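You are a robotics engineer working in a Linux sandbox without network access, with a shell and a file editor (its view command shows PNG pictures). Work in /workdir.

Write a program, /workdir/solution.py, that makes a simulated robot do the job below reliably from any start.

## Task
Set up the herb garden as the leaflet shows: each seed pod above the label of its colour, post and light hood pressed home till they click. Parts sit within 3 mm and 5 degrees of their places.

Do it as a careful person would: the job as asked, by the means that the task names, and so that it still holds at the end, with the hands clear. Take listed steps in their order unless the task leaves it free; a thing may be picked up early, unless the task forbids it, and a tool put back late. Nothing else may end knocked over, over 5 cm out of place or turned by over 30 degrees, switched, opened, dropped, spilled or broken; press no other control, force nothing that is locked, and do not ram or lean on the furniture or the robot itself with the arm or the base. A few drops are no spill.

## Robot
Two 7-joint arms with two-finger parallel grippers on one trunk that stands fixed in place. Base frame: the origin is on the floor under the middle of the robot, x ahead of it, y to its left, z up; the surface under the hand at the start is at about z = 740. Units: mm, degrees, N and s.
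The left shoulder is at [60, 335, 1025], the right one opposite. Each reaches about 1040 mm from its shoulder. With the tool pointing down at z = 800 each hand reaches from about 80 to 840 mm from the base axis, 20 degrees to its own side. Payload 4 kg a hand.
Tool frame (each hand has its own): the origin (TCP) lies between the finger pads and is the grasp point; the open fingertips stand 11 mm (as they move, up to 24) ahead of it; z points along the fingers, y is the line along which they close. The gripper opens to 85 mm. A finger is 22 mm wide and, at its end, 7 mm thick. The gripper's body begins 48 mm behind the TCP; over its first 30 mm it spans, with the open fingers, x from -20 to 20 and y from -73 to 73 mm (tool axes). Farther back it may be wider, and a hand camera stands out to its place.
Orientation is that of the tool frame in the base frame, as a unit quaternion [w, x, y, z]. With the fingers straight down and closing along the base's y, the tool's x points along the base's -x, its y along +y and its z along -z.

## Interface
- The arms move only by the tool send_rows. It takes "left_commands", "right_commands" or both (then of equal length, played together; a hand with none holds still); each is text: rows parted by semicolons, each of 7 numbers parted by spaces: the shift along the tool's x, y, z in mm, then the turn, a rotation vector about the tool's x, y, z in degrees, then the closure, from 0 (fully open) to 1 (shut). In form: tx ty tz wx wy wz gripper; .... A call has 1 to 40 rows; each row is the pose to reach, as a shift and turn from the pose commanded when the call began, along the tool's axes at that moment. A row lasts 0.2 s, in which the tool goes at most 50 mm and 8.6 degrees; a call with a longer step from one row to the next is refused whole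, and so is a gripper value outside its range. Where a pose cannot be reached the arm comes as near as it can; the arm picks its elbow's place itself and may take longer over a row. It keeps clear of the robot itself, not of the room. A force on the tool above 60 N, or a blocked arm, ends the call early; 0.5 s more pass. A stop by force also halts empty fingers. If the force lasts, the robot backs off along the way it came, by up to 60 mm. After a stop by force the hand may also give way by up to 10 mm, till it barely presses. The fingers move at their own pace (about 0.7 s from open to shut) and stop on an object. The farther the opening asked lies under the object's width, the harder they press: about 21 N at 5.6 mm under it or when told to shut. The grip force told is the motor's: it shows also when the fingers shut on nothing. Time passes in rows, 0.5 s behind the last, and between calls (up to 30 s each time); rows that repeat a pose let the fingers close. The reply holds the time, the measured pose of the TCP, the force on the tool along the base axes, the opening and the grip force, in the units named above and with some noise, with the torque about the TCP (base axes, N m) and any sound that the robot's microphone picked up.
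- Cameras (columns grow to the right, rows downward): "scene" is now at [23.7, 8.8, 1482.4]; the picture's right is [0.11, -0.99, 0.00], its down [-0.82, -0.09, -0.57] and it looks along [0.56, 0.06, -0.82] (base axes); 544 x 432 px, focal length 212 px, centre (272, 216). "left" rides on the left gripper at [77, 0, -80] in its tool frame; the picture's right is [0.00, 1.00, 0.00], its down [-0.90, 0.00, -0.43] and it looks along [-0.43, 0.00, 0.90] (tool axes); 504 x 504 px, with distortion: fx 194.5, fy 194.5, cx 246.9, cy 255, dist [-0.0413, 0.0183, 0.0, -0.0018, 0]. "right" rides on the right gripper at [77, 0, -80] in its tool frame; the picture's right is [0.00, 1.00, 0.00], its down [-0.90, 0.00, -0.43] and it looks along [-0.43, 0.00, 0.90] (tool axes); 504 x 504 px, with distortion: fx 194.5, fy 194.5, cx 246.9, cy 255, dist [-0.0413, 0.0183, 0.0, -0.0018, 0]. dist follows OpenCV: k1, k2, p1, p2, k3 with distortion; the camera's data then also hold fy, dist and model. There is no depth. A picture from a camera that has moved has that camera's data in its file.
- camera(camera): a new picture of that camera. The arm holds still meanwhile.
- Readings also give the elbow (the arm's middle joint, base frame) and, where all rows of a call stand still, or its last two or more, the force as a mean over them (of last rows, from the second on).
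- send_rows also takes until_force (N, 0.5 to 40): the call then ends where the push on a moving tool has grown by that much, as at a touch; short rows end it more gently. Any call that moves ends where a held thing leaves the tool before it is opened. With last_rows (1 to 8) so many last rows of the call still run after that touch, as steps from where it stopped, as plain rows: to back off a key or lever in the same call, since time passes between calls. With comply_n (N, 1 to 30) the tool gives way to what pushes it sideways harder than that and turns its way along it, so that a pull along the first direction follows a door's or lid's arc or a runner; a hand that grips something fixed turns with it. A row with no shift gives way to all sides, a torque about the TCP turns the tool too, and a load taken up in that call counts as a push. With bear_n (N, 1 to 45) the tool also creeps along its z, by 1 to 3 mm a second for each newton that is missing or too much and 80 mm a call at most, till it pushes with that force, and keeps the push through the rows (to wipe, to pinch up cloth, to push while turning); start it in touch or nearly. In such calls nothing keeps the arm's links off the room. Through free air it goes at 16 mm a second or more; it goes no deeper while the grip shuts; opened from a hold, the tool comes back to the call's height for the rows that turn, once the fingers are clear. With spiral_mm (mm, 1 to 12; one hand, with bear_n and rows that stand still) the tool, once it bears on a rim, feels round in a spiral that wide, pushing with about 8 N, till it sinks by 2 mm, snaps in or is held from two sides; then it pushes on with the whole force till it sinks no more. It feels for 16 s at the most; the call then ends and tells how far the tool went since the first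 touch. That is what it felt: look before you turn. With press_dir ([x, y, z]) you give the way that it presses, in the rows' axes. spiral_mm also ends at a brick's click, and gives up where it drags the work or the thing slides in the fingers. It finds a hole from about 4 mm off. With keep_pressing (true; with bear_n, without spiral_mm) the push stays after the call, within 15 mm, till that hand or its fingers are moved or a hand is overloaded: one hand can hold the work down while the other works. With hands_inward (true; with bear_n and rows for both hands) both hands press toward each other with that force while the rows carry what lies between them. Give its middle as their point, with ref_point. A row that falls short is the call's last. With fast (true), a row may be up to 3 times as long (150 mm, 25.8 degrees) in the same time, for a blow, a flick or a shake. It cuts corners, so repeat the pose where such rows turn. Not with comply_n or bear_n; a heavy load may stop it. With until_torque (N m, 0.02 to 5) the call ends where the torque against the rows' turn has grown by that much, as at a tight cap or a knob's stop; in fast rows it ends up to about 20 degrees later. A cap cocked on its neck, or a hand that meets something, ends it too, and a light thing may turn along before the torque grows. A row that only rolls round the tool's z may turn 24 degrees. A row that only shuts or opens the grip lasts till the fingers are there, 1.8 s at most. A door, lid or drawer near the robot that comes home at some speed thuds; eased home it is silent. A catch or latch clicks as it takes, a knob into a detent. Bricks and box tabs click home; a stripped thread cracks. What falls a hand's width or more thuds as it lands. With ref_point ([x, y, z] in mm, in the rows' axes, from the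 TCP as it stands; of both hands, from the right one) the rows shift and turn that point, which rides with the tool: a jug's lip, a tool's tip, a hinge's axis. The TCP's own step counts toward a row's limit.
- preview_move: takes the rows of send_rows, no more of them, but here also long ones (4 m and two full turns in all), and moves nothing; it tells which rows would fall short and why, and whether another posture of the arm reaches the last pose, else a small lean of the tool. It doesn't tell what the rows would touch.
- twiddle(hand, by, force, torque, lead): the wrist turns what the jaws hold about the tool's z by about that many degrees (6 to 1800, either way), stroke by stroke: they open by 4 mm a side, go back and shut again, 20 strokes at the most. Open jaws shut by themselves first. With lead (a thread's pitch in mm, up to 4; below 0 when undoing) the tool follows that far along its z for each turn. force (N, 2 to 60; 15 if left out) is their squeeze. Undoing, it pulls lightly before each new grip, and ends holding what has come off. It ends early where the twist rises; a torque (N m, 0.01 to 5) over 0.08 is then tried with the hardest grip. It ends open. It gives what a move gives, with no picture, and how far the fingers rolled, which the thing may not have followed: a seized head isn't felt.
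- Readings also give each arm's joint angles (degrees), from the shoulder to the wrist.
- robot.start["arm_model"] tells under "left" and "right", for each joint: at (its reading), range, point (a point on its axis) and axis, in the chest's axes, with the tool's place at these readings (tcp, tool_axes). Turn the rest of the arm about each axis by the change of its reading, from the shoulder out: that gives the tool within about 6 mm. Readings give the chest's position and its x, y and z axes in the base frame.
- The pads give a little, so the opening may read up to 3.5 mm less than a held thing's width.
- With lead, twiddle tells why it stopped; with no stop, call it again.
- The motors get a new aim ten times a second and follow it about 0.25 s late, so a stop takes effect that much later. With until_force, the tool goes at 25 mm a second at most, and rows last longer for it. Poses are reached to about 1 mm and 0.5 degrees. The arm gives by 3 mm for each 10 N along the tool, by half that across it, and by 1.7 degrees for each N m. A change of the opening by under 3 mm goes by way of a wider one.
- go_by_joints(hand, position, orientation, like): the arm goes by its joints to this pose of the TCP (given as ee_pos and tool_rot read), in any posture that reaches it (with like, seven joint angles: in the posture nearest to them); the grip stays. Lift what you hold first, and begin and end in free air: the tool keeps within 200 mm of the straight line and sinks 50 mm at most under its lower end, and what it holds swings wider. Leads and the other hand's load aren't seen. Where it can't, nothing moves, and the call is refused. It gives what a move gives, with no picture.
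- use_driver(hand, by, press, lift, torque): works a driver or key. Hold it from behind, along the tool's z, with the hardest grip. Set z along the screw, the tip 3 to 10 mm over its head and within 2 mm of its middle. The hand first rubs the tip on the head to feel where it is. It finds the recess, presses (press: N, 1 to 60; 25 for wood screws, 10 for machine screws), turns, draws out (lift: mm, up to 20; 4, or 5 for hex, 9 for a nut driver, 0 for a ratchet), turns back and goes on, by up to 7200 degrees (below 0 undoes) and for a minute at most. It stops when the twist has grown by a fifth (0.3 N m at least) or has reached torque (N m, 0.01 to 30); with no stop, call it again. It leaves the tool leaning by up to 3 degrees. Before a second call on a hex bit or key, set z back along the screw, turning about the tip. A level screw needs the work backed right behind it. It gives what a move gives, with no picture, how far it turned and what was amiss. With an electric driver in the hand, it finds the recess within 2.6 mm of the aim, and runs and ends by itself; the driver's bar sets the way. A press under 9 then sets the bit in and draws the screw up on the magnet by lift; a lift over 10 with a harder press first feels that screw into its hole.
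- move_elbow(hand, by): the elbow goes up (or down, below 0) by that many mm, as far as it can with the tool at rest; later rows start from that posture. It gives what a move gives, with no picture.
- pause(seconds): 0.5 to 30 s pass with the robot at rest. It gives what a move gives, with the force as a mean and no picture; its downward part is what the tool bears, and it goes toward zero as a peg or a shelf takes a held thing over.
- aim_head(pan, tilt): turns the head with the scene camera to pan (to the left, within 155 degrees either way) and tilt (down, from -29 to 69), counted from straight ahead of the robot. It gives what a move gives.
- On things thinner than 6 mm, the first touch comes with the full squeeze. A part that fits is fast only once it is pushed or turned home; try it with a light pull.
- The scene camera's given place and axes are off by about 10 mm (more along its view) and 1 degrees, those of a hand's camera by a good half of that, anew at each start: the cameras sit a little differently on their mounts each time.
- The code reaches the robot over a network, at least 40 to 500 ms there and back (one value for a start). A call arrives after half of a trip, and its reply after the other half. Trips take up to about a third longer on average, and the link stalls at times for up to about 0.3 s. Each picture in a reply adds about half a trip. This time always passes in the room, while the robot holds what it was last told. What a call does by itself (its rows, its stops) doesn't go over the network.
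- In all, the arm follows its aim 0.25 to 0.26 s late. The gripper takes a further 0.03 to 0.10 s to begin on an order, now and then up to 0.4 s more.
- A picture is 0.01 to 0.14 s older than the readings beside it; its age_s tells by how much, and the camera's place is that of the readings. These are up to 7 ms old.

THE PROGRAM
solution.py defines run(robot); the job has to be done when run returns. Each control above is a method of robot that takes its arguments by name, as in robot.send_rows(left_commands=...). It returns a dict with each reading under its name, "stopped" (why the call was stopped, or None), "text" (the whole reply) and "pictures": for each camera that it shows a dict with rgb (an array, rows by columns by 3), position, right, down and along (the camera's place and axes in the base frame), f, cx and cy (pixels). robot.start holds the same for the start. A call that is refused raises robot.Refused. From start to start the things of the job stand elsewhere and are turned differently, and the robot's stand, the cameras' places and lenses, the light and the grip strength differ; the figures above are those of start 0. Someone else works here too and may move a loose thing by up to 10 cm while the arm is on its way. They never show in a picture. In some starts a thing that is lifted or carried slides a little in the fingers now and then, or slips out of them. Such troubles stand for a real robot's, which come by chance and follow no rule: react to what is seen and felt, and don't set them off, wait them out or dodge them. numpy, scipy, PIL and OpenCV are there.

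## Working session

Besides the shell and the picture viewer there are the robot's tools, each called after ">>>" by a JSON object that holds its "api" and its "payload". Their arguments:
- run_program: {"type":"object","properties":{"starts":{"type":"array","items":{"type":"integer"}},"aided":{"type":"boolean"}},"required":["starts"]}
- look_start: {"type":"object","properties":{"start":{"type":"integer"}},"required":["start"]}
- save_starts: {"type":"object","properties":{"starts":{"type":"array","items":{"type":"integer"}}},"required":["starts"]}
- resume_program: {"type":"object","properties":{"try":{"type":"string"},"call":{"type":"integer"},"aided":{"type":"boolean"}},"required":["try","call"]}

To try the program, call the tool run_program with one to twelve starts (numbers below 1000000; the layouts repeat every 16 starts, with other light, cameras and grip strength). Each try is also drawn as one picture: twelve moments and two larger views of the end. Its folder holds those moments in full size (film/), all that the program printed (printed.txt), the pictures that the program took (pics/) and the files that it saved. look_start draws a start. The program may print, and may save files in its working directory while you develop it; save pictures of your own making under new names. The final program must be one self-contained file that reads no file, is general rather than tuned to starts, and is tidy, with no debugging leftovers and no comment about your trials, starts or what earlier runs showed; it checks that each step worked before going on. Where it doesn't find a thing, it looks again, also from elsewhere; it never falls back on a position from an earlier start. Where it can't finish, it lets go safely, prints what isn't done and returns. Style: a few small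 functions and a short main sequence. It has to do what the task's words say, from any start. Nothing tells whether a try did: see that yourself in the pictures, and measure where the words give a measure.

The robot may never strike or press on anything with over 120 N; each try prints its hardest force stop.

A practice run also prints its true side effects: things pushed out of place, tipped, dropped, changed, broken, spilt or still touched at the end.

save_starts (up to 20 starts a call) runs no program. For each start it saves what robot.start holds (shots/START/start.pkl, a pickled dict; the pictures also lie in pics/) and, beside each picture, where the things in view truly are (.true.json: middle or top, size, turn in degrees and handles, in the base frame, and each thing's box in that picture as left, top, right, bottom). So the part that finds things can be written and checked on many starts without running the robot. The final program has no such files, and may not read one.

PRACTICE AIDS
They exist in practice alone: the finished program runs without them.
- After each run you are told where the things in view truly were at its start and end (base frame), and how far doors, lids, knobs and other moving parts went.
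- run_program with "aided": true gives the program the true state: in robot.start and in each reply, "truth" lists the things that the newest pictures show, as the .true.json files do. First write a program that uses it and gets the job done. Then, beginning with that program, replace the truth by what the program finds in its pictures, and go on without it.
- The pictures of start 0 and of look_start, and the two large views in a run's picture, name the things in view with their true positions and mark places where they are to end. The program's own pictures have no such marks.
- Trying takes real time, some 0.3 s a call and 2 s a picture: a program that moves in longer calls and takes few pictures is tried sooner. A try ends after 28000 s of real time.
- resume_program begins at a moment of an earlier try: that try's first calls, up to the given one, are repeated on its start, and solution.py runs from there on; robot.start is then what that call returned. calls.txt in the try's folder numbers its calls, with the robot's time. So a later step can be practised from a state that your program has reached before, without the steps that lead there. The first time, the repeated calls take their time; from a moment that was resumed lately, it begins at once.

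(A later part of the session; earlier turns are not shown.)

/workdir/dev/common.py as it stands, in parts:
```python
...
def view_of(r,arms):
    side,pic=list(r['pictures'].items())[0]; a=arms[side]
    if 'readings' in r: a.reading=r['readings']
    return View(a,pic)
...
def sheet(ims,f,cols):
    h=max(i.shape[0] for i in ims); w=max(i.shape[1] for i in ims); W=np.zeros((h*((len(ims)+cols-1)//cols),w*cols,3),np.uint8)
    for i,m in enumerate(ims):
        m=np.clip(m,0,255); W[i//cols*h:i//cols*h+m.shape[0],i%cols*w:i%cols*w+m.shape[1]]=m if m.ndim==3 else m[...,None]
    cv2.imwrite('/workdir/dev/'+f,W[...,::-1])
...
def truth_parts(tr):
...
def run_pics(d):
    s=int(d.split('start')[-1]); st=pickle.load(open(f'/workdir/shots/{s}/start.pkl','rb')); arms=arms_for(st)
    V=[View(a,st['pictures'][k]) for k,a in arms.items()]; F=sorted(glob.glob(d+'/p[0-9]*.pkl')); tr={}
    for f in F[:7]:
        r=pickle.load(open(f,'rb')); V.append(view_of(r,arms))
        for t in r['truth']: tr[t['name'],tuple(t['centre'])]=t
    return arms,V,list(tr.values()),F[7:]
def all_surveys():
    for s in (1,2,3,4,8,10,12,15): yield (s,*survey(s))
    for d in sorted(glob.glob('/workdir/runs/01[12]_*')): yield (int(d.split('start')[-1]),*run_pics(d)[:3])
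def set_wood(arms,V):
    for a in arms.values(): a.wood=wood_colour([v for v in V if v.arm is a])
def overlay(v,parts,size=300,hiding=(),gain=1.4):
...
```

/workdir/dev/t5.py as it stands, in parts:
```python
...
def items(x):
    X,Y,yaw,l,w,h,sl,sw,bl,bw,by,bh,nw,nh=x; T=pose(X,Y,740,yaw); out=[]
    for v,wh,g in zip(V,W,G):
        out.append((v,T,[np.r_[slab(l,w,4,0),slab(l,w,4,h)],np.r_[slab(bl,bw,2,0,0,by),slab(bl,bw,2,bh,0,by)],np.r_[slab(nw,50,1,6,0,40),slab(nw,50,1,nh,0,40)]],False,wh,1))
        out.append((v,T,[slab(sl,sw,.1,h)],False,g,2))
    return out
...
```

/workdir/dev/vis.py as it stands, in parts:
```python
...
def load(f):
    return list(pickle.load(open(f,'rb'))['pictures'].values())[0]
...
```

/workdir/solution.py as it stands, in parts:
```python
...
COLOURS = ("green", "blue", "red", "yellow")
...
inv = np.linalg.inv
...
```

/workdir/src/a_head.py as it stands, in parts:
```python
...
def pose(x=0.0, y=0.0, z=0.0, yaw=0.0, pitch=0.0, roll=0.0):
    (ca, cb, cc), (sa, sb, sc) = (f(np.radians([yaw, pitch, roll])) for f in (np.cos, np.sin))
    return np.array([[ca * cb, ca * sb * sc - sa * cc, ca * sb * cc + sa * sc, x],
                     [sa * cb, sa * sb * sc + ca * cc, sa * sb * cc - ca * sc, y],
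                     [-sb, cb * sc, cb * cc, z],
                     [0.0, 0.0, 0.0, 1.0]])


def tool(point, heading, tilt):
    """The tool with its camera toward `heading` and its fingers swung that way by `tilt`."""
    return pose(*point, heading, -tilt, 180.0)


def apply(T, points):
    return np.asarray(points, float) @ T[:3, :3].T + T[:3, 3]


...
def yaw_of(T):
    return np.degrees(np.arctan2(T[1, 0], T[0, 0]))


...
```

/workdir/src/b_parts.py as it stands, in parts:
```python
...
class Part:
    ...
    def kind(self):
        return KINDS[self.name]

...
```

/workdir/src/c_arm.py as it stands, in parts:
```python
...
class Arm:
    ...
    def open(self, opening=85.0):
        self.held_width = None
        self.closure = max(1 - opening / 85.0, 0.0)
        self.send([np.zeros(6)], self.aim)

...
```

```bash
cd /workdir && cat src/c_arm.py src/d_view.py src/e_fit.py
```

```text
# ---------------------------------------------------------------- arms

def fingertip(opening):
    """How far the fingertips stand ahead of the TCP."""
    return np.sqrt(57.15 ** 2 - (opening / 2 - 4.9) ** 2) - 32.05


def finger_pieces(opening):
    """Fingers, their links and the palm as convex pieces in the tool frame."""
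    tip, y = fingertip(opening), opening / 2
    cuts = [(tip, 11, y, y + 7), (tip - 7, 11, y, y + 13), (tip - 32, 12, y, y + 13),
            (tip - 37, 20, y - 2, y + 31), (-62, 20, 6, y / 4 + 63), (-80, 20, 6, y / 4 + 63)]
    rings = [np.array([(x, v, z) for x in (-half, half) for v in (inner, outer)])
             for z, half, inner, outer in cuts]
    pieces = [np.vstack(pair) * [1, side, 1] for pair in zip(rings, rings[1:]) for side in (-1, 1)]
    return pieces + [np.array([(x, v, z) for x in (-28, 28) for v in (-32, 32) for z in (-56, -80)])]


def hand_points(opening):
    """Points on fingers, camera and wrist, in the tool frame."""
    points = [(a + b) / 2 for piece in finger_pieces(opening) for i, a in enumerate(piece) for b in piece[i:]]
    points += [(x, v, z) for x in (55, 76, 97) for v in (-22, 0, 22) for z in (-62, -84, -105)]
    points += [(47 * np.cos(a), 47 * np.sin(a), z)
               for a in np.arange(14) * np.pi / 7 for z in range(-100, -330, -25)]
    return np.unique(np.round(points), axis=0)


class Arm:
    UPPER, FORE, WRIST = 421.0, 314.4, 309.5

    def __init__(self, robot, side):
        self.robot, self.side = robot, side
        self.sign = 1 if side == "left" else -1
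        self.shoulder = np.array([60.0, 335.0 * self.sign, 1025.0])
        self.reading = robot.start
        self.aim = self.pose
        self.closure = 0.0
        self.held_width = None
        self.camera_fix = np.zeros(6)

    def read(self, name):
        return np.array(self.reading[f"{self.side}_{name}"], float)

    @property
    def pose(self):
        T = pose(*self.read("ee_pos"))
        T[:3, :3] = Rotation.from_quat(np.roll(self.read("tool_rot"), -1)).as_matrix()
        return T

    @property
    def opening(self):
        return float(self.read("grip_width"))

    def posture(self, T):
        """Joint angles with the elbow up, and the distance from shoulder to wrist."""
        d = T[:3, 3] - self.WRIST * T[:3, 2] - self.shoulder
        span = np.linalg.norm(d)
        a, b, c = self.UPPER, self.FORE, np.clip(span, 120, self.UPPER + self.FORE - 0.5)
        swing = np.degrees(np.arctan2(d[1], d[0]))
        lift = np.degrees(np.arccos(d[2] / span) - np.arccos((a * a + c * c - b * b) / (2 * a * c)))
        bend = np.degrees(np.arccos((c * c - a * a - b * b) / (2 * a * b)))
        W = pose(yaw=swing, pitch=lift + bend).T[:3, :3] @ T[:3, :3] @ np.diag([-1, -1, 1])
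        q5, q6, q7 = np.degrees([np.arctan2(W[1, 2], W[0, 2]), np.arccos(W[2, 2]),
                                 np.arctan2(W[2, 1], -W[2, 0])])
        return np.array([-self.sign * swing, lift, 0, bend, self.sign * q5, q6, self.sign * q7]), span

    def strain(self, T):
        """0 for an easy pose, growing toward the arm's limits, infinite beyond them."""
        q, span = self.posture(T)
        left = np.array([(732 - span) / 40, (140 - q[3]) / 15, (q[5] - 12) / 20, (112 - q[5]) / 15,
                         (120 - abs(q[4])) / 60, (165 - abs(q[6])) / 60, (self.sign * T[1, 3] + 280) / 250])
        return np.inf if left.min() < 0 else np.sum(np.maximum(1 - left, 0) ** 2) + (q[6] / 200) ** 2

    def way_up(self, T, height):
        """From T straight up as far as the arm reaches, then inward to the travelling height."""
        knee, top = raised(T, 50), raised(T, max(height - T[2, 3], 0))
        while knee[2, 3] < height - 10 and self.posture(knee)[1] < 718:
            knee = raised(knee, 10)
        inward = (self.shoulder - T[:3, 3]) * [1, 1, 0]
        while self.posture(top)[1] > 718:
            top = pose(*inward * 5 / np.linalg.norm(inward)) @ top
        return [top] if gap(knee, top) < 1 else [knee, top]

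    def note(self, reply, aim):
        self.reading = reply
        self.aim = self.pose if reply["stopped"] or aim is None else aim
        if self.held_width and self.opening < self.held_width - 8:
            self.held_width = None
            raise Trouble("it slipped out of the fingers")
        return not reply["stopped"]

    def send(self, rows, aim, **options):
        text = ";".join(" ".join(f"{v:.3f}" for v in (*row, self.closure)) for row in rows)
        return self.note(self.robot.send_rows(**{f"{self.side}_commands": text}, **options), aim)

    def line(self, T, step=30.0, **options):
        """Moves straight to T; tells whether the move ran to its end."""
        D = inv(self.aim) @ T
        move = np.r_[D[:3, 3], Rotation.from_matrix(D[:3, :3]).as_rotvec(degrees=True)]
        count = min(int(max(np.linalg.norm(move[:3]) / step, np.linalg.norm(move[3:]) / 6)) + 1, 39)
        return self.send([move * min(i / count, 1) for i in range(1, count + 2)], T, **options)

    def feel_in(self, force):
        """Bears down and feels round for the way in."""
        self.send([np.zeros(6)] * 3, None, bear_n=force, spiral_mm=4, press_dir=list(-self.aim[2, :3]))

    def rise(self, height=TRAVEL):
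        if self.pose[2, 3] < height - 20:
            for T in self.way_up(self.aim, height):
                self.line(T, 25)

    def come_over(self, T, height=TRAVEL):
        """Goes up, across and down to T."""
        self.rise(height)
        *way, top = self.way_up(T, height)
        self.swing(top)
        for stop in [stop for stop in way if stop[2, 3] > T[2, 3] + 55] + [T]:
            if not self.line(stop):
                raise Trouble("the hand met something on its way down")

    def swing(self, T, splits=2):
        """Goes by the joints to a pose at travelling height."""
        turn = np.roll(Rotation.from_matrix(T[:3, :3]).as_quat(), 1)
        try:
            reply = self.robot.go_by_joints(hand=self.side, position=T[:3, 3].tolist(),
                                            orientation=turn.tolist(), like=self.posture(T)[0].tolist())
        except self.robot.Refused:
            if not splits:
                raise Trouble("the arm found no way there") from None
            middle = (T[:3, 3] + self.pose[:3, 3]) / 2
            heading = np.degrees(np.arctan2(*(middle - self.shoulder)[1::-1]))
            self.swing(self.way_up(tool(middle, heading, 10), middle[2])[-1], splits - 1)
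            return self.swing(T, splits - 1)
        if not self.note(reply, T):
            raise Trouble("the arm was stopped on its way")

    def open(self, opening=85.0):
        self.held_width = None
        self.closure = max(1 - opening / 85.0, 0.0)
        self.send([np.zeros(6)], self.aim)

    def shut(self, width):
        self.closure = 1.0
        self.send([np.zeros(6)], self.aim)
        if abs(self.opening - width) > 4:
            raise Trouble("the fingers did not close on it")
        self.held_width = self.opening

    def park(self):
        T = tool((330, 400 * self.sign, 1030), 0, 0)
        if gap(self.pose, T) > 30:
            self.rise()
            self.swing(T)


# ---------------------------------------------------------------- pictures

class View:
    """One picture of a hand camera."""

    def __init__(self, arm, picture):
        self.arm, self.picture, self.tool = arm, picture, arm.pose
        u, _, v = np.linalg.svd(np.c_[picture["right"], picture["down"], picture["along"]])
        self.mount = pose(*picture["position"])
        self.mount[:3, :3] = u @ v
        self.rgb = np.asarray(picture["rgb"], np.float32) + 1
        self.fingers = [apply(self.tool, piece) for piece in finger_pieces(arm.opening)]

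    @property
    def frame(self):
        return self.mount @ pose(*self.arm.camera_fix)

    def project(self, points):
        lens = self.picture
        k1, k2, p1, p2, k3 = lens["dist"]
        q = apply(inv(self.frame), points)
        x, y = (np.clip(q[..., i] / np.maximum(q[..., 2], 1e-3), -4, 4) for i in (0, 1))
        r = x * x + y * y
        g = 1 + r * (k1 + r * (k2 + r * k3))
        return np.stack([lens["f"] * (x * g + 2 * p1 * x * y + p2 * (r + 2 * x * x)) + lens["cx"] - 0.5,
                         lens["fy"] * (y * g + p1 * (r + 2 * y * y) + 2 * p2 * x * y) + lens["cy"] - 0.5], -1)

    def cover(self, pieces, margin):
        """Mask of the pixels on or near these convex pieces."""
        mask = np.zeros(self.rgb.shape[:2], np.uint8)
        for piece in pieces:
            cv2.fillConvexPoly(mask, cv2.convexHull(np.round(self.project(piece)).astype(np.int32)), 1)
        return cv2.dilate(mask, np.ones((2 * margin + 1,) * 2, np.uint8)) > 0

    def lookup(self, image, points):
        """The picture's values where these points show, and whether they are in sight."""
        uv = self.project(points)
        at = np.moveaxis(uv[..., ::-1], -1, 0)
        return map_coordinates(image, at, order=1), map_coordinates(self.open, at, order=0)

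    @cached_property
    def open(self):
        mask = np.zeros(self.rgb.shape[:2], bool)
        mask[4:-4, 4:-4] = True
        return mask & ~self.cover(self.fingers, 3)

    @cached_property
    def balanced(self):
        """The picture with the table made grey."""
        return self.rgb / np.float32(np.exp([0, *self.arm.wood[:2]]))

    @cached_property
    def logs(self):
        r, g, b = np.log(cv2.GaussianBlur(self.rgb, (0, 0), 0.8)).transpose(2, 0, 1)
        return np.stack([g - r, b - r, (r + g + b) / 3])

    @cached_property
    def tint(self):
        """Log of green over red, blue over red and brightness, all 0 on the bare table."""
        return self.logs - self.arm.wood[:, None, None]


def grid(xs, ys, zs):
    return np.stack(np.meshgrid(xs, ys, zs, indexing="ij"), -1).squeeze()


def wood_colour(views):
    """The commonest colour on the table."""
    table = grid(np.arange(320, 780, 8), np.arange(-400, 600, 8), [TABLE])
    samples = np.hstack([[value[seen] for value, seen in (view.lookup(layer, table) for layer in view.logs)]
                         for view in views])
    colour = np.percentile(samples, 35, axis=1)
    for _ in range(4):
        colour = np.median(samples[:, (abs(samples[:2].T - colour[:2]) < 0.05).all(1)], axis=1)
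    return colour


class Clutter:
    """Room taken by things that are not part of the job: leaflets, walls, other kits."""
    LOW, STEP = np.array([420.0, -600.0, TABLE + 8]), 8.0

    def __init__(self, views, known):
        cells = self.LOW + self.STEP * grid(range(85), range(175), range(14))
        votes, free = np.zeros(cells.shape[:3]), np.zeros(cells.shape[:3], bool)
        for view in views:
            a, b, _ = view.tint
            other = cv2.dilate(((abs(a) > 0.045) | (abs(b) > 0.075)).astype(np.uint8), np.ones((3, 3))) > 0
            taken, seen = view.lookup(1.0 * (other & ~view.cover(known, 7)), cells)
            votes += seen
            free |= seen & (taken < 0.5)
        self.taken = ~free & (votes > 0)
        self.taken = np.logical_and.accumulate(maximum_filter(self.taken, (3, 3, 1)), axis=2) & self.taken
        self.room = distance_transform_edt(~self.taken, self.STEP)

    def distance(self, points):
        at = (points - self.LOW) / self.STEP
        return map_coordinates(self.room, np.c_[at[:, :2], at[:, 2].clip(0, 13)].T, order=1, cval=99).min()

# ---------------------------------------------------------------- measuring

def silhouette(eye, outline, T):
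    """Points along the silhouette as seen from `eye`, and the outward normal of the sight cone at each."""
    cones, points, normals = [], [], []
    for piece in outline.pieces:
        rays = apply(T, piece) - eye
        ahead = rays.mean(0)
        across = np.cross(ahead, [0.6, 0.8, 0.0])
        flat = rays @ np.c_[across, np.cross(ahead, across) / np.linalg.norm(ahead)] / (rays @ ahead)[:, None]
        corners = rays[cv2.convexHull(np.float32(flat * 1000), returnPoints=False)[:, 0]]
        after = np.roll(corners, -1, 0)
        outward = np.cross(after, corners)
        outward /= np.linalg.norm(outward, axis=1)[:, None] + 1e-9
        ends = np.cumsum(np.linalg.norm(after - corners, axis=1))
        along = np.arange(0.7, ends[-1], 1.5)
        side = np.searchsorted(ends, along)
        back = (ends[side] - along) / np.diff(ends, prepend=0)[side]
        points.append(after[side] + back[:, None] * (corners - after)[side])
        normals.append(outward[side])
        cones.append(outward)
    keep = []
    for k, rays in enumerate(points):
        outside = [(rays @ cone.T).max(1) > 0 for j, cone in enumerate(cones) if j != k]
        keep.append(np.all([flag != outline.hole for flag in outside] + [np.ones(len(rays), bool)], axis=0))
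    keep = np.concatenate(keep)
    return np.vstack(points)[keep] + eye, np.vstack(normals)[keep]


def find_edges(view, outline, T, reach, visible):
    """Looks across the silhouette for its edge.

    Gives the points, the outward gradient (pixels per mm) and how many pixels the edge
    lies outside of each, NaN where there is none.
    """
    points, normals = silhouette(view.frame[:3, 3], outline, T)
    uv = view.project(points)
    travelled = np.cumsum(np.linalg.norm(np.diff(uv, axis=0, prepend=uv[:1]), axis=1))
    keep = (np.diff(travelled // 2.5, prepend=-1) > 0) & map_coordinates(visible, uv.T[::-1], order=0)
    points, normals, uv = points[keep], normals[keep], uv[keep]
    sight = points - view.frame[:3, 3]
    tangent = view.project(points + np.cross(sight, normals) / np.linalg.norm(sight, axis=1)[:, None] * 0.1) - uv
    outward = tangent[:, ::-1] * [1, -1] / np.linalg.norm(tangent, axis=1)[:, None]
    scale = ((view.project(points + 0.1 * normals) - uv) * outward).sum(1) * 10
    outward *= np.sign(scale)[:, None]
    if not len(points):
        return points, normals, scale
    steps = np.arange(-reach - 2, reach + 2.01, 0.25)
    where = np.float32(uv[:, None] + steps[:, None] * outward[:, None])
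    colours = cv2.remap(view.balanced, where[..., 0], where[..., 1], cv2.INTER_CUBIC, None, cv2.BORDER_REPLICATE)
    profile = colours @ MIXES[outline.mix] / colours.mean((1, 2))[:, None] * (1 if outline.hole else -1)
    slope = 4 * gaussian_filter1d(profile, 3, axis=1, order=1, mode="nearest")
    peaks = (slope > np.roll(slope, 1, 1)) & (slope >= np.roll(slope, -1, 1)) & (abs(steps) <= reach)
    merit = np.where(peaks & (slope > 0.07), slope * np.exp(-0.5 * (steps / reach) ** 2), 0)
    best = merit.argmax(1)
    return points, normals * abs(scale)[:, None], np.where(merit.max(1) > 0, steps[best], np.nan)


def lever(frame, points, gradient):
    """Change of each edge (pixels) per mm and degree that the points move in `frame`."""
    pull, arm = gradient @ frame[:3, :3], apply(inv(frame), points)
    return np.c_[pull, np.radians(np.cross(arm, pull)[:, ::-1])]


def fit(views, parts, play, hiding=(), pivot=None, arms=(), reaches=(5, 3, 2, 2)):
    """Moves the parts, within `play` (mm and degrees about a level frame or `pivot`), onto their edges.

    The cameras of `arms` are corrected along with them. Gives for each part the share of its
    silhouette that was found.
    """
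    movers = list(parts) + list(arms)
    spread = np.concatenate([play] * len(parts) + [CAMERA_PLAY] * len(arms))
    moved = np.concatenate([np.zeros(6)] * len(parts) + [arm.camera_fix for arm in arms])
    frames = [pose(*part.middle) if pivot is None else pivot for part in parts]
    starts = [inv(frame) @ part.T for frame, part in zip(frames, parts)]
    visible = [view.open & ~view.cover(hiding, 2) for view in views]
    for reach in reaches:
        rows, offsets, owners = [], [], []
        for (view, mask), (k, part) in product(zip(views, visible), enumerate(parts)):
            for outline in part.kind.outlines:
                points, gradient, offset = find_edges(view, outline, part.T, reach, mask)
                block = np.zeros((len(points), len(movers), 6))
                block[:, k] = lever(frames[k] @ pose(*moved[6 * k:6 * k + 3]), points, gradient)
                if view.arm in arms:
                    block[:, movers.index(view.arm)] = -lever(view.frame, points, gradient)
                rows.append(block.reshape(len(points), moved.size) * spread)
                offsets.append(offset)
                owners.append(np.full(len(points), k))
        offsets, owners = np.concatenate(offsets), np.concatenate(owners)
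        found = ~np.isnan(offsets)
        A, b, step = np.vstack(rows)[found], offsets[found], np.zeros(moved.size)
        for width in (reach / 2, reach / 3, reach / 5, reach / 5):
            weighted = A.T / (1 + ((b - A @ step) / width) ** 2)
            step = np.linalg.solve(weighted @ A + np.eye(moved.size), weighted @ b - moved / spread)
        moved += step * spread
        for k, part in enumerate(parts):
            part.T = frames[k] @ pose(*moved[6 * k:6 * k + 6]) @ starts[k]
        for k, arm in enumerate(arms, len(parts)):
            arm.camera_fix = moved[6 * k:6 * k + 6].copy()
    hits = owners[found][abs(b - A @ step) < 1.0]
    return np.bincount(hits, minlength=len(parts)) / (np.bincount(owners, minlength=len(parts)) + 4)


CAMERA_PLAY = (3.0, 3.0, 6.0, 0.8, 0.8, 0.8)
STANDING = (10.0, 10.0, 0.05, 10.0, 0.01, 0.01)
```

```bash
cd /workdir && cat dev/aided.py dev/common.py dev/t10.py
```

```text
import pickle, json
@dataclass
class Kind:
    height: float
    blocks: list
    grip: float = 0.0
    grasps: list = field(default_factory=list)
    seat: float = 0.0
    lead: float = 0.0
    push: float = 4.0
    centre: float = 0.0

ANY = range(0, 360, 15)
def all_round(width): return [(0, 0, h, width) for h in ANY]
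KINDS = {
    "leaflet": Kind(0, [(100, 0, 100, 205, 1, 400)]),
    "stand": Kind(0, [(0, 0, 32, 28, 1, 36)]),
    "tank": Kind(70, [(0, 0, 150, 50, 11, 70), (0, SOCKET, 22, 18, 2, 70)], centre=18),
    "deck": Kind(30, [(0, 0, 150, 50, 11, 10), (0, 0, 12, 12, 12, 30)], 24, all_round(22), 64, 14),
    "pot": Kind(39, [(0, 0, 20, 20, 20, 39)], 32, all_round(41), 46.5, 35),
    "pod": Kind(47, [(0, 0, 13.5, 13.5, 13.5, 47)], 42, all_round(26.5), 50.5, 42),
    "dome": Kind(37, [(0, 0, 21, 21, 21, 37)], 22, all_round(42), 77.5, 28),
    "post": Kind(170, [(0, 0, 14, 9, 1, 170)], 154, [(0, 0, 0, 18), (0, 0, 180, 18)]+[(-1.5*k, -4.1, h+17.7*k, 26.2) for k in (-1,1) for h in (90,270)], 30, 48, 35),
    "hood": Kind(24, [(0, 0, 130, 25, 5, 24), (0, SOCKET, 22, 19, 1, 24), (0, 40, 14, 20, 1, 24)], 13, [(0, SOCKET, 90, 44), (0, SOCKET, 270, 44)], 184, 24, 35, 31),
}
NAMES={'tank':'tank','deck':'deck','pot':'net pot','pod':'seed pod','dome':'dome','post':'post','hood':'hood'}
@dataclass(eq=False)
class Part:
    name: str
    kind: str
    T: np.ndarray

def blocks_of(parts):
    return [(inv(part.T @ pose(x, y)), *size) for part in parts for x, y, *size in KINDS[part.kind].blocks]

def distance(points, block):
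    T, half_x, half_y, radius, top = block
    P = apply(T, points)
    side = np.linalg.norm(np.maximum(abs(P[:, :2]) - [half_x - radius, half_y - radius], 0), axis=1) - radius
    return np.hypot(np.maximum(side, 0), np.maximum(P[:, 2] - top, 0)).min()

def solids(parts):
    return [apply(p.T,[(x+i*hx,y+j*hy,z) for i in(-1,1) for j in (-1,1) for z in(0,top)]) if r<hx else apply(p.T,[(x+r*np.cos(a),y+r*np.sin(a),z) for a in np.arange(12)*np.pi/6 for z in(0,top)]) for p in parts for x,y,hx,hy,r,top in KINDS[p.kind].blocks]
HP={}
def way_cost(arm, T, opening, blocks, clutter, height):
    if arm.strain(T)==np.inf: return np.inf
    way=arm.way_up(T,height); near,far=way[0],way[-1]
    cost = max(arm.strain(P) for P in (T, near, far))
    if cost == np.inf: return cost
    P = HP[opening] if opening in HP else HP.setdefault(opening,hand_points(opening)); A = apply(near, P); B = apply(far, P)
    P = np.vstack([apply(T, P), A, .7*A+.3*B, .35*A+.65*B]); P=P[P[:,2]<990]
    room = min([distance(P, b) for b in blocks]+[clutter.distance(P)-2])
    return np.inf if room < 3 else cost + 4 * max(1 - room / 20, 0) ** 2

class Job:
    def __init__(s, robot):
        s.robot=robot; s.arms=[Arm(robot,'left'),Arm(robot,'right')]; s.parts=[]; s.placed=[]; s.n=0; s.views=[View(a,robot.start['pictures'][a.side]) for a in s.arms]; s.log=open('log.txt','w')
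    def say(s,*a): print(*a,file=s.log,flush=True)
    def truth(s,r):
        out=[]
        for t in r['truth']:
            k=[k for k,v in NAMES.items() if t['name'].endswith(v)]
            if not k: continue
            k=k[0]; T=pose(*t['centre'],t['yaw'])@pose(0,-KINDS[k].centre,-KINDS[k].height/2)
            p=Part(t['name'].split()[0] if k=='pod' else k,k,T); p.raw=t; out.append(p)
        return out
    def shot(s,arm,tag,part=None):
        r=dict(s.robot.camera(camera=arm.side)); r['readings']={k:v for k,v in arm.reading.items() if k not in('pictures','truth')}
        r['tag']=tag; r['part']=part and part.name; pickle.dump(r,open(f'p{s.n:03d}_{part and part.name}_{tag}.pkl','wb')); s.n+=1
        if tag=='survey': s.views.append(View(arm,r['pictures'][arm.side]))
        return s.truth(r)
    def near(s,seen,part,T=None):
        T=part.T if T is None else T
        c=[p for p in seen if p.name==part.name]
        return min(c,key=lambda p:np.linalg.norm(p.T[:3,3]-T[:3,3])) if c else None
    def survey(s):
        seen=[]
        for arm,views in zip(s.arms[::-1],([(520,-40,40,10),(640,-270,-5,20),(400,-300,-20,5)],[(520,100,-50,10),(700,330,5,25),(560,400,70,10),(380,250,-10,5)])):
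            s.other(arm).park() if s.parts else None
            for x,y,h,t in views:
                arm.rise(); arm.swing(tool((x,y,TRAVEL),h,t)); seen+=s.shot(arm,'survey')
            if arm.side=='right': arm.park()
        s.parts=[]
        for p in seen[::-1]:
            if not any(p.name==q.name and np.linalg.norm(p.T[:3,3]-q.T[:3,3])<15 for q in s.parts): s.parts.append(p)
        s.settle()
    def settle(s):
        s.tank=[p for p in s.parts if p.name=='tank'][0]
        if not hasattr(s,'fixed'):
            g=lambda n:[p for p in s.parts if p.name==n][0].T
            s.fixed=[Part('stand','stand',raised(g('post'),-6))]
            for a in s.arms: a.wood=wood_colour([v for v in s.views if v.arm is a])
            s.clutter=Clutter(s.views,solids(s.parts+s.fixed))
    def other(s,arm): return s.arms[arm is s.arms[0]]
    def plan(s,part,goal):
        K=KINDS[part.kind]; others=blocks_of([p for p in s.parts+s.fixed if p is not part]); best=(np.inf,)
        beside=[b for b in others if distance([(*goal[:2,3],0)],b)>0]
        turns=ANY if part.kind in('pot','pod','dome') else (0,180) if part.kind=='deck' else (0,)
        for tilt in (0,5,10,-10,20,30,40):
            for arm in s.arms:
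                memo={}
                for x,y,h,w in K.grasps:
                    G=tool((x,y,K.grip),h,tilt)@pose(z=9-fingertip(w))
                    c=(tilt/35)**2+2*(x!=0)
                    if c<best[0]: c+=way_cost(arm,part.T@G,w+18,others,s.clutter,TRAVEL+50*(part.kind=='post'))
                    if c>=best[0]: continue
                    for turn in turns:
                        key=(h+turn)%360
                        if key not in memo: memo[key]=way_cost(arm,raised(goal@pose(yaw=turn)@G,3),w+12,beside,s.clutter,TRAVEL+50*(part.kind=='post'))
                        if c+memo[key]<best[0]: best=(c+memo[key],arm,G,w,turn,h,tilt)
        if best[0]==np.inf: raise Trouble('no grasp')
        s.say('  plan',round(best[0],2),best[1].side,'h',round(wrap(best[5]+yaw_of(part.T))),'t',best[6],'place h',round(wrap(best[5]+best[4]+yaw_of(goal))))
        return best[1:5]
    def garden(s,seen):
        t=s.near(seen,s.tank); d=[p for p in seen if p.name=='deck' and abs(p.raw['centre'][2]-819)<2]
        if d and s.placed: s.tank.T=pose(*d[0].T[:2,3],740,yaw_of(s.tank.T)+wrap(2*(yaw_of(d[0].T)-yaw_of(s.tank.T)))/2)
        elif t: s.tank.T=t.T
    def put(s,part,where):
        K=KINDS[part.kind]; seat=pose(*where,K.seat); H=TRAVEL+50*(part.kind=='post')
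        for _ in range(4):
            arm,G,w,turn=s.plan(part,s.tank.T@seat); s.other(arm).park(); arm.rise(); arm.closure=1-(w+18)/85
            arm.come_over(raised(part.T@G,50))
            seen=s.shot(arm,'look',part)
            p=s.near([p for p in seen if not any(q is not part and q.name==p.name and np.linalg.norm(q.T[:3,3]-p.T[:3,3])<10 for q in s.parts)],part)
            if p is None: raise Trouble('gone')
            d=gap(p.T,part.T); part.T=p.T if part.kind not in('pot','pod','dome') else pose(*p.T[:3,3],yaw_of(part.T))
            if d>8: s.say('  ! MOVED at look',round(d)); continue
            if d>1: arm.line(raised(part.T@G,42))
            ok=arm.line(part.T@G,8,until_force=6)
            seen=s.shot(arm,'around',part); p=s.near(seen,part)
            if not ok or p is None or gap(p.T,part.T)>4: s.say('  ! MOVED/touch at around',ok,p and p.raw['centre']); continue
            break
        else: raise Trouble('never got there')
        arm.shut(w); hold=inv(arm.pose)@part.T; hold[1,3]=inv(G)[1,3]
        arm.line(raised(arm.aim,50),15)
        goal=s.tank.T@seat@pose(yaw=turn)
        arm.come_over(raised(goal@inv(hold),K.lead+25),H)
        for tag in ('hover','above'):
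            seen=s.shot(arm,tag,part); p=s.near(seen,part,arm.pose@hold); s.garden(seen)
            e=(inv(arm.pose)@p.T)[:3,3]-hold[:3,3] if p else np.zeros(3)
            if p and (np.linalg.norm(e)>2 or p.raw['tilt']>1): s.say('  !',tag,'in hand',e.round(1),p.raw['tilt'],p.raw['yaw'],round(yaw_of(arm.pose@hold)),'w',arm.opening)
            if p and np.linalg.norm(e)>2: hold[:3,3]+=e
            goal=s.tank.T@seat@pose(yaw=turn)
            if tag=='hover': arm.line(raised(goal@inv(hold),K.lead))
        short=lambda:round((arm.pose@hold)[2,3]-goal[2,3],1)
        ok=arm.line(raised(goal@inv(hold),-3 if K.push<10 else -14),3,until_force=K.push)
        s.say('  in',short(),'snap' if 'snap' in arm.reading['text'] else '')
        if short()>{'pot':14,'pod':12}.get(part.kind,2.5):
            s.shot(arm,'stuck',part); t0=arm.reading['t']; arm.feel_in(10); s.say('  ! felt',short(),round(arm.reading['t']-t0,1),arm.read('ft_force'),[l for l in arm.reading['text'].split('\n') if ':' not in l[:22] or 'heard' in l or 'stop' in l or 'spiral' in l])
        if arm.read('ft_force')[2]>5: arm.line(raised(arm.pose,0.5))
        arm.open(w+12); arm.line(raised(arm.aim,60),15)
        seen=s.shot(arm,'after',part); p=s.near(seen,part,goal); s.garden(seen)
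        s.say('  after',p and (inv(s.tank.T@seat)@p.T)[:3,3].round(1),p and p.raw['tilt'])
        part.T=s.tank.T@seat; s.placed.append(part)

class Spy:
    def __init__(s,robot): s.r=robot; s.start=robot.start; s.Refused=robot.Refused; s.f=open('spy.txt','w'); s.k=0; s.aim=None
    def __getattr__(s,n):
        def f(**k):
            s.k+=1
            try: r=getattr(s.r,n)(**k)
            except s.Refused as e: print(s.k,n,'REFUSED',e,file=s.f,flush=True); raise
            if n!='camera':
                h=k.get('hand') or ('left' if 'left_commands' in k else 'right')
                print(s.k,n,r['t'],h,r[h+'_ee_pos'],'w',r[h+'_grip_width'],r[h+'_grip_force'],'F',r[h+'_ft_force'],np.round(r[h+'_joint angles']).astype(int).tolist(),(r['stopped'] or '')[:70],'E',np.round(np.array(r[h+'_ee_pos'])-s.aim[:3,3],1) if s.aim is not None else '',[l for l in r['text'].split('\n') if 'heard' in l] or '',file=s.f,flush=True)
            return r
        return f

def run(robot):
    job=Job(Spy(robot)); send=Arm.send
    def spy(a,rows,aim,**o): job.robot.aim=aim; r=send(a,rows,aim,**o); job.robot.aim=None; return r
    Arm.send=spy; job.survey()
    steps=[('deck',(0,0))]+[('pot',(u,0)) for u in HOLES]+[(c,(u,0)) for c,u in zip(COLOURS,HOLES)]+[('dome',(u,0)) for u in HOLES]+[('post',(0,SOCKET)),('hood',(0,0))]
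    for name,where in steps:
        if name!='deck' and not job.placed: break
        for attempt in range(2):
            c=[p for p in job.parts if p.name==name and p.T[2,3]<750 and p.raw['tilt']<10 and (p.kind=='deck' or distance([p.T[:3,3]],blocks_of([job.tank])[0])>0)]
            if not c: job.say('  ! NONE',name); break
            part=min(c,key=lambda p:p.T[0,3]); job.say(name,part.T[:2,3].round(),'call',job.robot.k)
            try: job.put(part,where); break
            except Trouble as e:
                job.say('  ! TROUBLE',e,'call',job.robot.k)
                for a in job.arms:
                    a.open(); a.rise()
                if 'no grasp' in str(e): break
                old=job.parts; job.survey(); odd=[p for p in job.parts if not any(q.name==p.name and np.linalg.norm(q.T[:3,3]-p.T[:3,3])<6 for q in old)]
                job.say('  ! now',[(p.name,p.raw['centre'],p.raw['yaw'],p.raw['tilt']) for p in odd])
                for p in odd[:2]:
                    a=job.arms[p.T[1,3]<0]; job.other(a).park()
                    for h in(-50,0,50):
                        try: a.come_over(tool((*p.T[:2,3],TRAVEL if p.T[1,3]<-80 and h else 960),h,15)); job.shot(a,'odd',p)
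                        except Trouble: pass
    for a in job.arms: a.open(); a.park()
import pickle,glob,sys,json,time,os
for f in sorted(glob.glob('/workdir/src/[a-y]_*.py')): exec(compile(open(f).read(),f,'exec'))
class Rb: pass
def arms_for(start):
    rb=Rb(); rb.start=start; return {s:Arm(rb,s) for s in('left','right')}
def view_of(r,arms):
    side,pic=list(r['pictures'].items())[0]; a=arms[side]
    if 'readings' in r: a.reading=r['readings']
    return View(a,pic)
def survey(s):
    L=pickle.load(open(f'/workdir/runs/010_start{s}/survey.pkl','rb')); arms=arms_for(pickle.load(open(f'/workdir/shots/{s}/start.pkl','rb')))
    tr={}
    for r in L:
        for t in r['truth']: tr[t['name'],tuple(t['centre'])]=t
    return arms,[view_of(r,arms) for r in L[:9]],list(tr.values())
def sheet(ims,f,cols):
    h=max(i.shape[0] for i in ims); w=max(i.shape[1] for i in ims); W=np.zeros((h*((len(ims)+cols-1)//cols),w*cols,3),np.uint8)
    for i,m in enumerate(ims):
        m=np.clip(m,0,255); W[i//cols*h:i//cols*h+m.shape[0],i%cols*w:i%cols*w+m.shape[1]]=m if m.ndim==3 else m[...,None]
    cv2.imwrite('/workdir/dev/'+f,W[...,::-1])
HT={'tank':(18,70),'deck':(0,30),'pot':(0,39),'dome':(0,37),'post':(0,170),'hood':(31,24)}
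def truth_parts(tr):
    out=[]
    for t in tr:
        w=t['name'].split(); n=w[0] if w[-1]=='pod' else w[-1]
        if n not in KINDS or (n=='pot' and w[0]!='net'): continue
        c,h=HT.get(n,(0,47)); T=pose(*t['centre'],t['yaw'])@pose(0,-c,-h/2)
        if abs(T[2,3]-740)<1.1: T[2,3]=740
        p=Part(n,T); p.raw=t; out.append(p)
    return out
def run_pics(d):
    s=int(d.split('start')[-1]); st=pickle.load(open(f'/workdir/shots/{s}/start.pkl','rb')); arms=arms_for(st)
    V=[View(a,st['pictures'][k]) for k,a in arms.items()]; F=sorted(glob.glob(d+'/p[0-9]*.pkl')); tr={}
    for f in F[:7]:
        r=pickle.load(open(f,'rb')); V.append(view_of(r,arms))
        for t in r['truth']: tr[t['name'],tuple(t['centre'])]=t
    return arms,V,list(tr.values()),F[7:]
def all_surveys():
    for s in (1,2,3,4,8,10,12,15): yield (s,*survey(s))
    for d in sorted(glob.glob('/workdir/runs/01[12]_*')): yield (int(d.split('start')[-1]),*run_pics(d)[:3])
def set_wood(arms,V):
    for a in arms.values(): a.wood=wood_colour([v for v in V if v.arm is a])
def overlay(v,parts,size=300,hiding=(),gain=1.4):
    Q=[];O=[]
    for p in parts:
        for o in p.kind.outlines:
            P,g,off=find_edges(v,o,p.T,2,v.open&~v.cover(hiding,2)); Q.append(v.project(P)); O.append(off)
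    q=np.vstack(Q); O=np.concatenate(O)
    if not len(q): return np.zeros((size,size,3))
    c=(q.min(0)+q.max(0))/2; h=(q.max(0)-q.min(0)).max()/2+10; k=size/2/h
    im=cv2.warpAffine(np.clip(v.rgb*gain*110/np.median(v.rgb[:300]),0,255).astype(np.uint8),np.array([[k,0,size/2-k*c[0]],[0,k,size/2-k*c[1]]]),(size,size),flags=cv2.INTER_CUBIC)
    for a,o in zip((q-c)*k+size/2,O): cv2.circle(im,tuple(np.round(a).astype(int)),1,(0,255,255) if abs(o)<1 else (255,0,255),-1)
    return im
from common import *
import collections
np.set_printoptions(suppress=True,linewidth=200)
E=collections.defaultdict(list); ims=[]
for s,arms,V,tr in all_surveys():
    set_wood(arms,V); P=truth_parts(tr); T0=[p.T.copy() for p in P]; t0=time.time()
    sup=fit(V,P,STANDING,arms=list(arms.values()),reaches=(6,4,3,2,2))
    e=np.array([(p.T-T)[:2,3] for p,T in zip(P,T0)])
    print(s,round(time.time()-t0,1),arms['left'].camera_fix.round(1),arms['right'].camera_fix.round(1),'err',e.mean(0).round(1),e.std(0).round(1))
    for p,T,u in zip(P,T0,sup): E[p.name].append([*(inv(T)@p.T)[:2,3],yaw_of(inv(T)@p.T) if len(p.kind.turns)<3 else 0,u])
    if s in(3,8): ims+=[overlay(V[i],[p for p in P if p.name==n][:1]) for n,i in(('tank',2),('tank',5),('hood',7),('post',2),('post',3),('deck',3))]
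for k,v in E.items(): v=np.array(v); print(k,v.mean(0).round(2),v.std(0).round(2),v[:,3].min().round(2))
sheet(ims,'a.png',6)
```

```bash
cd /workdir/dev && cat > t11.py <<'EOF'
from common import *
import sys
for s,arms,V,tr in all_surveys():
    if s==int(sys.argv[1]):
        sheet([v.rgb for v in V],'a.png',3); break
EOF
python3 t11.py 37; ls ../runs/012_start37 | head -100 | tr '\n' ' '
```

```text
calls.txt film film.png log.txt p000_None_survey.pkl p001_None_survey.pkl p002_None_survey.pkl p003_None_survey.pkl p004_None_survey.pkl p005_None_survey.pkl p006_None_survey.pkl p007_deck_look.pkl p008_deck_around.pkl p009_deck_hover.pkl p010_deck_above.pkl p011_deck_after.pkl p012_pot_look.pkl p013_pot_around.pkl p014_pot_hover.pkl p015_pot_above.pkl p016_pot_after.pkl p017_pot_look.pkl p018_pot_around.pkl p019_pot_hover.pkl p020_pot_above.pkl p021_pot_after.pkl p022_pot_look.pkl p023_pot_around.pkl p024_pot_hover.pkl p025_pot_above.pkl p026_pot_after.pkl p027_pot_look.pkl p028_pot_around.pkl p029_pot_hover.pkl p030_pot_above.pkl p031_pot_after.pkl p032_green_look.pkl p033_green_around.pkl p034_green_hover.pkl p035_green_above.pkl p036_green_after.pkl p037_blue_look.pkl p038_blue_around.pkl p039_blue_hover.pkl p040_blue_above.pkl p041_blue_after.pkl p042_yellow_look.pkl p043_yellow_around.pkl p044_yellow_hover.pkl p045_yellow_above.pkl p046_yellow_after.pkl p047_dome_look.pkl p048_dome_around.pkl p049_dome_hover.pkl p050_dome_above.pkl p051_dome_after.pkl p052_dome_look.pkl p053_dome_around.pkl p054_dome_hover.pkl p055_dome_above.pkl p056_dome_after.pkl p057_dome_look.pkl p058_dome_around.pkl p059_dome_hover.pkl p060_dome_above.pkl p061_dome_after.pkl p062_dome_look.pkl p063_dome_around.pkl p064_dome_hover.pkl p065_dome_above.pkl p066_dome_after.pkl p067_post_look.pkl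 p068_post_around.pkl p069_post_hover.pkl p070_post_above.pkl p071_post_after.pkl p072_hood_look.pkl p073_hood_look.pkl p074_hood_around.pkl p075_hood_hover.pkl p076_hood_above.pkl p077_hood_after.pkl pics printed.txt solution.py spy.txt 
```

View /workdir/dev/a.png

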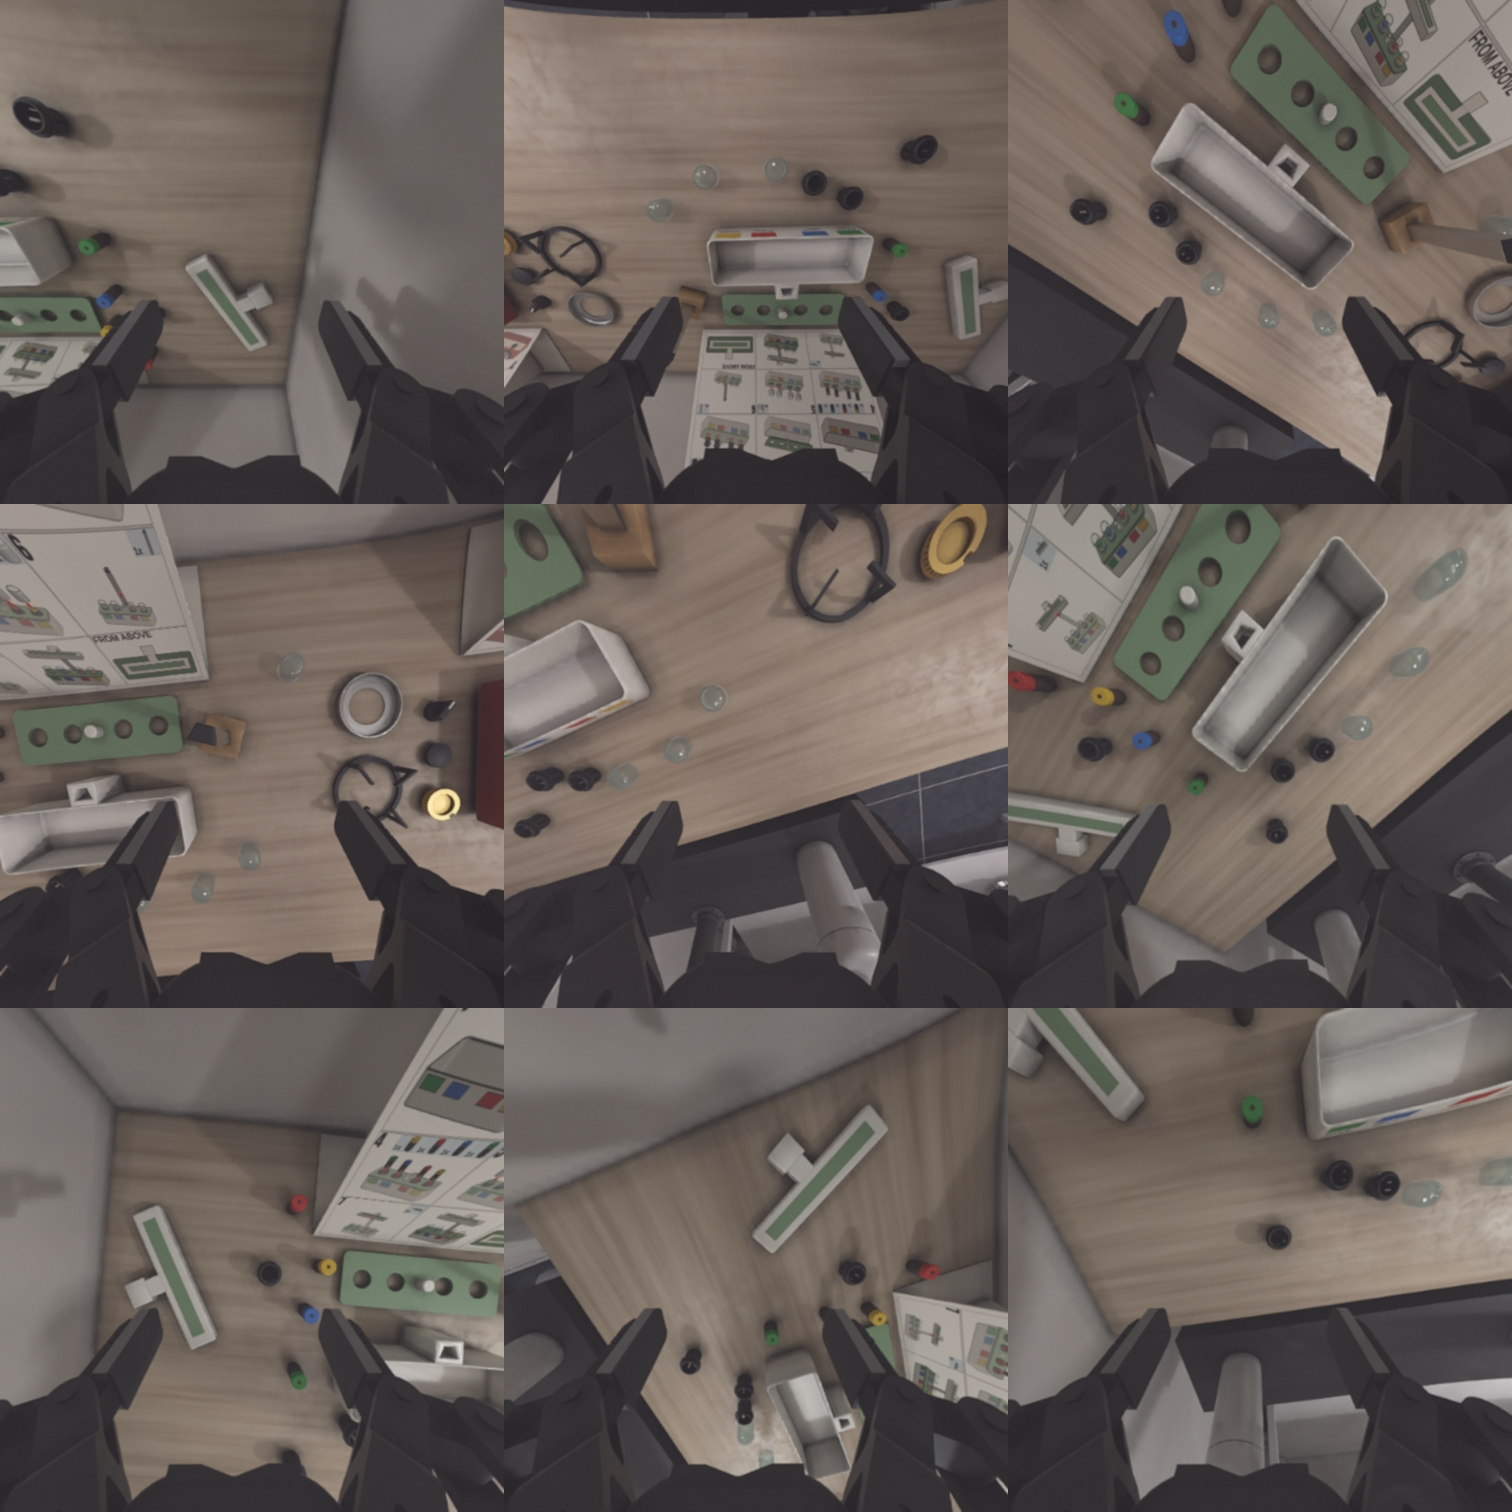

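```bash
cd /workdir/dev && cat > t12.py <<'EOF'
from common import *
import collections
np.set_printoptions(suppress=True,linewidth=200,precision=1)
E=collections.defaultdict(list); ims=[]
def near(P,name,pt): 
    c=[p for p in P if p.name==name]
    return min(c,key=lambda p:np.linalg.norm(p.middle-pt)) if c else None
for d in sorted(glob.glob('/workdir/runs/01[12]_*')):
    arms,V,tr,F=run_pics(d); set_wood(arms,V); P=truth_parts(tr)
    fit(V,P,STANDING,arms=list(arms.values()),reaches=(8,5,3,2,2))
    for f in F:
        r=pickle.load(open(f,'rb')); tag=r['tag']; n=r['part']
        if tag not in('look','around','hover','above'): continue
        v=view_of(r,arms); T=truth_parts(r['truth']); p=near(T,n,v.tool[:3,3])
        if p is None or p.raw['tilt']>1 or np.linalg.norm(p.middle-v.tool[:3,3])>150: continue
        H=pose(yaw=yaw_of(v.tool)); T0=p.T.copy(); k='pod' if n in COLOURS else n
        p.T=pose(1,-1)@p.T
        u=fit([v],[p],STANDING if tag in('look','around') else (3,3,.05,2,.01,.01))[0]
        e=H[:3,:3].T@(p.T-T0)[:3,3]; row=[*e[:2],yaw_of(inv(T0)@p.T) if len(p.kind.turns)<3 else 0,u]
        if tag in('hover','above'):
            g=near(T,'tank' if n=='deck' else 'deck',v.tool[:3,3])
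            if g is None: continue
            G0=g.T.copy(); hide=[x for q in T if q is not g and q.T[2,3]>750 for x in q.pieces]
            g.T=pose(1,-1)@g.T; u=fit([v],[g],STANDING,hide)[0]
            pt=np.r_[T0[:2,3],810]; ge=H[:3,:3].T@(apply(g.T@inv(G0),pt)-pt)
            row+=[*ge[:2],yaw_of(inv(G0)@g.T),u,*(e-ge)[:2]]
            if d.endswith('37') and tag=='above': ims.append(overlay(v,[g],380,hide)); ims.append(overlay(v,[p],380))
        E[k,tag].append(row)
np.set_printoptions(precision=2)
for k,v in E.items(): v=np.array(v); print(k,len(v),'\n  mean',v.mean(0),'\n  std ',v.std(0),'minsup',v[:,3].min().round(2),v[:,-3].min().round(2))
sheet(ims[:4]+ims[10:14]+ims[-8:],'a.png',4)
EOF
time python3 t12.py
```

```text
('deck', 'look') 12 
  mean [ 0.68 -0.17 -0.06  0.85] 
  std  [0.56 0.62 0.22 0.02] minsup 0.8 -1.47
('deck', 'around') 12 
  mean [ 0.87 -0.13 -0.05  0.7 ] 
  std  [0.68 0.57 0.17 0.09] minsup 0.56 -1.24
('deck', 'hover') 12 
  mean [ 0.43 -0.14 -0.12  0.74  0.08 -0.06 -0.16  0.87  0.35 -0.07] 
  std  [1.02 0.61 0.16 0.12 0.86 0.84 0.37 0.11 0.75 0.69] minsup 0.56 0.52
('deck', 'above') 12 
  mean [ 0.55  0.05 -0.07  0.76  0.12  0.   -0.17  0.88  0.43  0.05] 
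  std  [1.08 0.77 0.19 0.1  0.77 0.93 0.27 0.13 0.43 0.56] minsup 0.59 0.45
('pot', 'look') 51 
  mean [ 1.19 -0.17  0.    0.54] 
  std  [0.87 0.87 0.   0.08] minsup 0.32 -2.42
('pot', 'around') 49 
  mean [ 1.62 -0.08  0.    0.51] 
  std  [1.02 0.89 0.   0.08] minsup 0.29 -1.99
('pot', 'hover') 46 
  mean [ 1.3   0.17  0.    0.65  0.44  0.14 -0.04  0.89  0.87  0.02] 
  std  [0.83 0.65 0.   0.11 0.79 0.8  0.21 0.05 0.53 0.64] minsup 0.41 0.81
('pot', 'above') 46 
  mean [ 1.48  0.06  0.    0.69  0.55  0.1  -0.06  0.84  0.93 -0.04] 
  std  [0.83 0.62 0.   0.13 0.83 0.78 0.22 0.07 0.62 0.66] minsup 0.43 0.73
('pod', 'look') 44 
  mean [0.88 0.02 0.   0.66] 
  std  [0.94 0.69 0.   0.08] minsup 0.5 -1.41
('pod', 'around') 44 
  mean [0.9  0.05 0.   0.56] 
  std  [0.92 0.74 0.   0.1 ] minsup 0.29 -1.68
('pod', 'hover') 42 
  mean [ 0.88 -0.06  0.    0.43  0.48 -0.05  0.04  0.95  0.4  -0.01] 
  std  [0.92 0.74 0.   0.09 0.95 0.73 0.19 0.03 0.68 0.71] minsup 0.23 0.87
('pod', 'above') 42 
  mean [0.8  0.1  0.   0.34 0.48 0.02 0.02 0.94 0.32 0.07] 
  std  [0.92 0.57 0.   0.08 0.94 0.69 0.18 0.03 0.57 0.57] minsup 0.2 0.88
('dome', 'look') 41 
  mean [ 0.41 -0.04  0.    0.73] 
  std  [0.95 0.82 0.   0.07] minsup 0.58 -2.2
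('dome', 'around') 41 
  mean [ 0.86 -0.1   0.    0.61] 
  std  [0.92 0.82 0.   0.05] minsup 0.5 -2.08
('dome', 'hover') 40 
  mean [-0.22 -0.63  0.    0.37  0.23 -0.38  0.01  0.94 -0.45 -0.25] 
  std  [1.06 1.15 0.   0.08 0.85 0.65 0.17 0.03 1.19 1.34] minsup 0.24 0.87
('dome', 'above') 40 
  mean [ 0.38 -0.48  0.    0.41  0.19 -0.46  0.01  0.92  0.19 -0.02] 
  std  [0.87 1.03 0.   0.08 0.85 0.61 0.18 0.04 0.82 1.07] minsup 0.23 0.8
('post', 'look') 10 
  mean [ 1.43 -0.1   0.31  0.72] 
  std  [0.61 0.78 0.6  0.03] minsup 0.68 -1.52
('post', 'around') 10 
  mean [ 1.41 -0.18  1.03  0.65] 
  std  [0.69 0.79 1.01 0.1 ] minsup 0.49 -1.33
('post', 'hover') 9 
  mean [ 1.18 -0.82  0.04  0.31 -0.03 -0.28 -0.05  0.95  1.2  -0.54] 
  std  [2.42 1.68 0.18 0.08 0.77 0.66 0.18 0.02 2.72 1.61] minsup 0.21 0.92
('hood', 'look') 11 
  mean [-0.09 -0.16  0.04  0.66] 
  std  [0.93 1.11 0.27 0.06] minsup 0.54 -1.57
('hood', 'around') 10 
  mean [-0.32  0.03 -0.1   0.56] 
  std  [1.15 1.37 0.64 0.1 ] minsup 0.38 -1.68
('hood', 'hover') 10 
  mean [-0.2   0.41 -0.34  0.56  0.04  0.2   0.08  0.67 -0.24  0.21] 
  std  [0.76 1.18 0.71 0.11 0.89 0.98 0.15 0.44 1.2  1.18] minsup 0.43 0.0
('hood', 'above') 10 
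  mean [ 0.14  0.09  0.03  0.55  0.14  0.17  0.05  0.67 -0.01 -0.08] 
  std  [0.84 1.77 1.13 0.14 0.84 1.05 0.17 0.44 0.99 1.57] minsup 0.21 0.0
('post', 'above') 8 
  mean [ 0.84 -1.89 -0.01  0.31  0.2  -0.57 -0.01  0.93  0.64 -1.31] 
  std  [1.94 1.84 0.42 0.09 0.73 0.55 0.18 0.03 2.2  2.03] minsup 0.2 0.89
real	0m25.310s
user	0m31.545s
sys	0m0.500s
```

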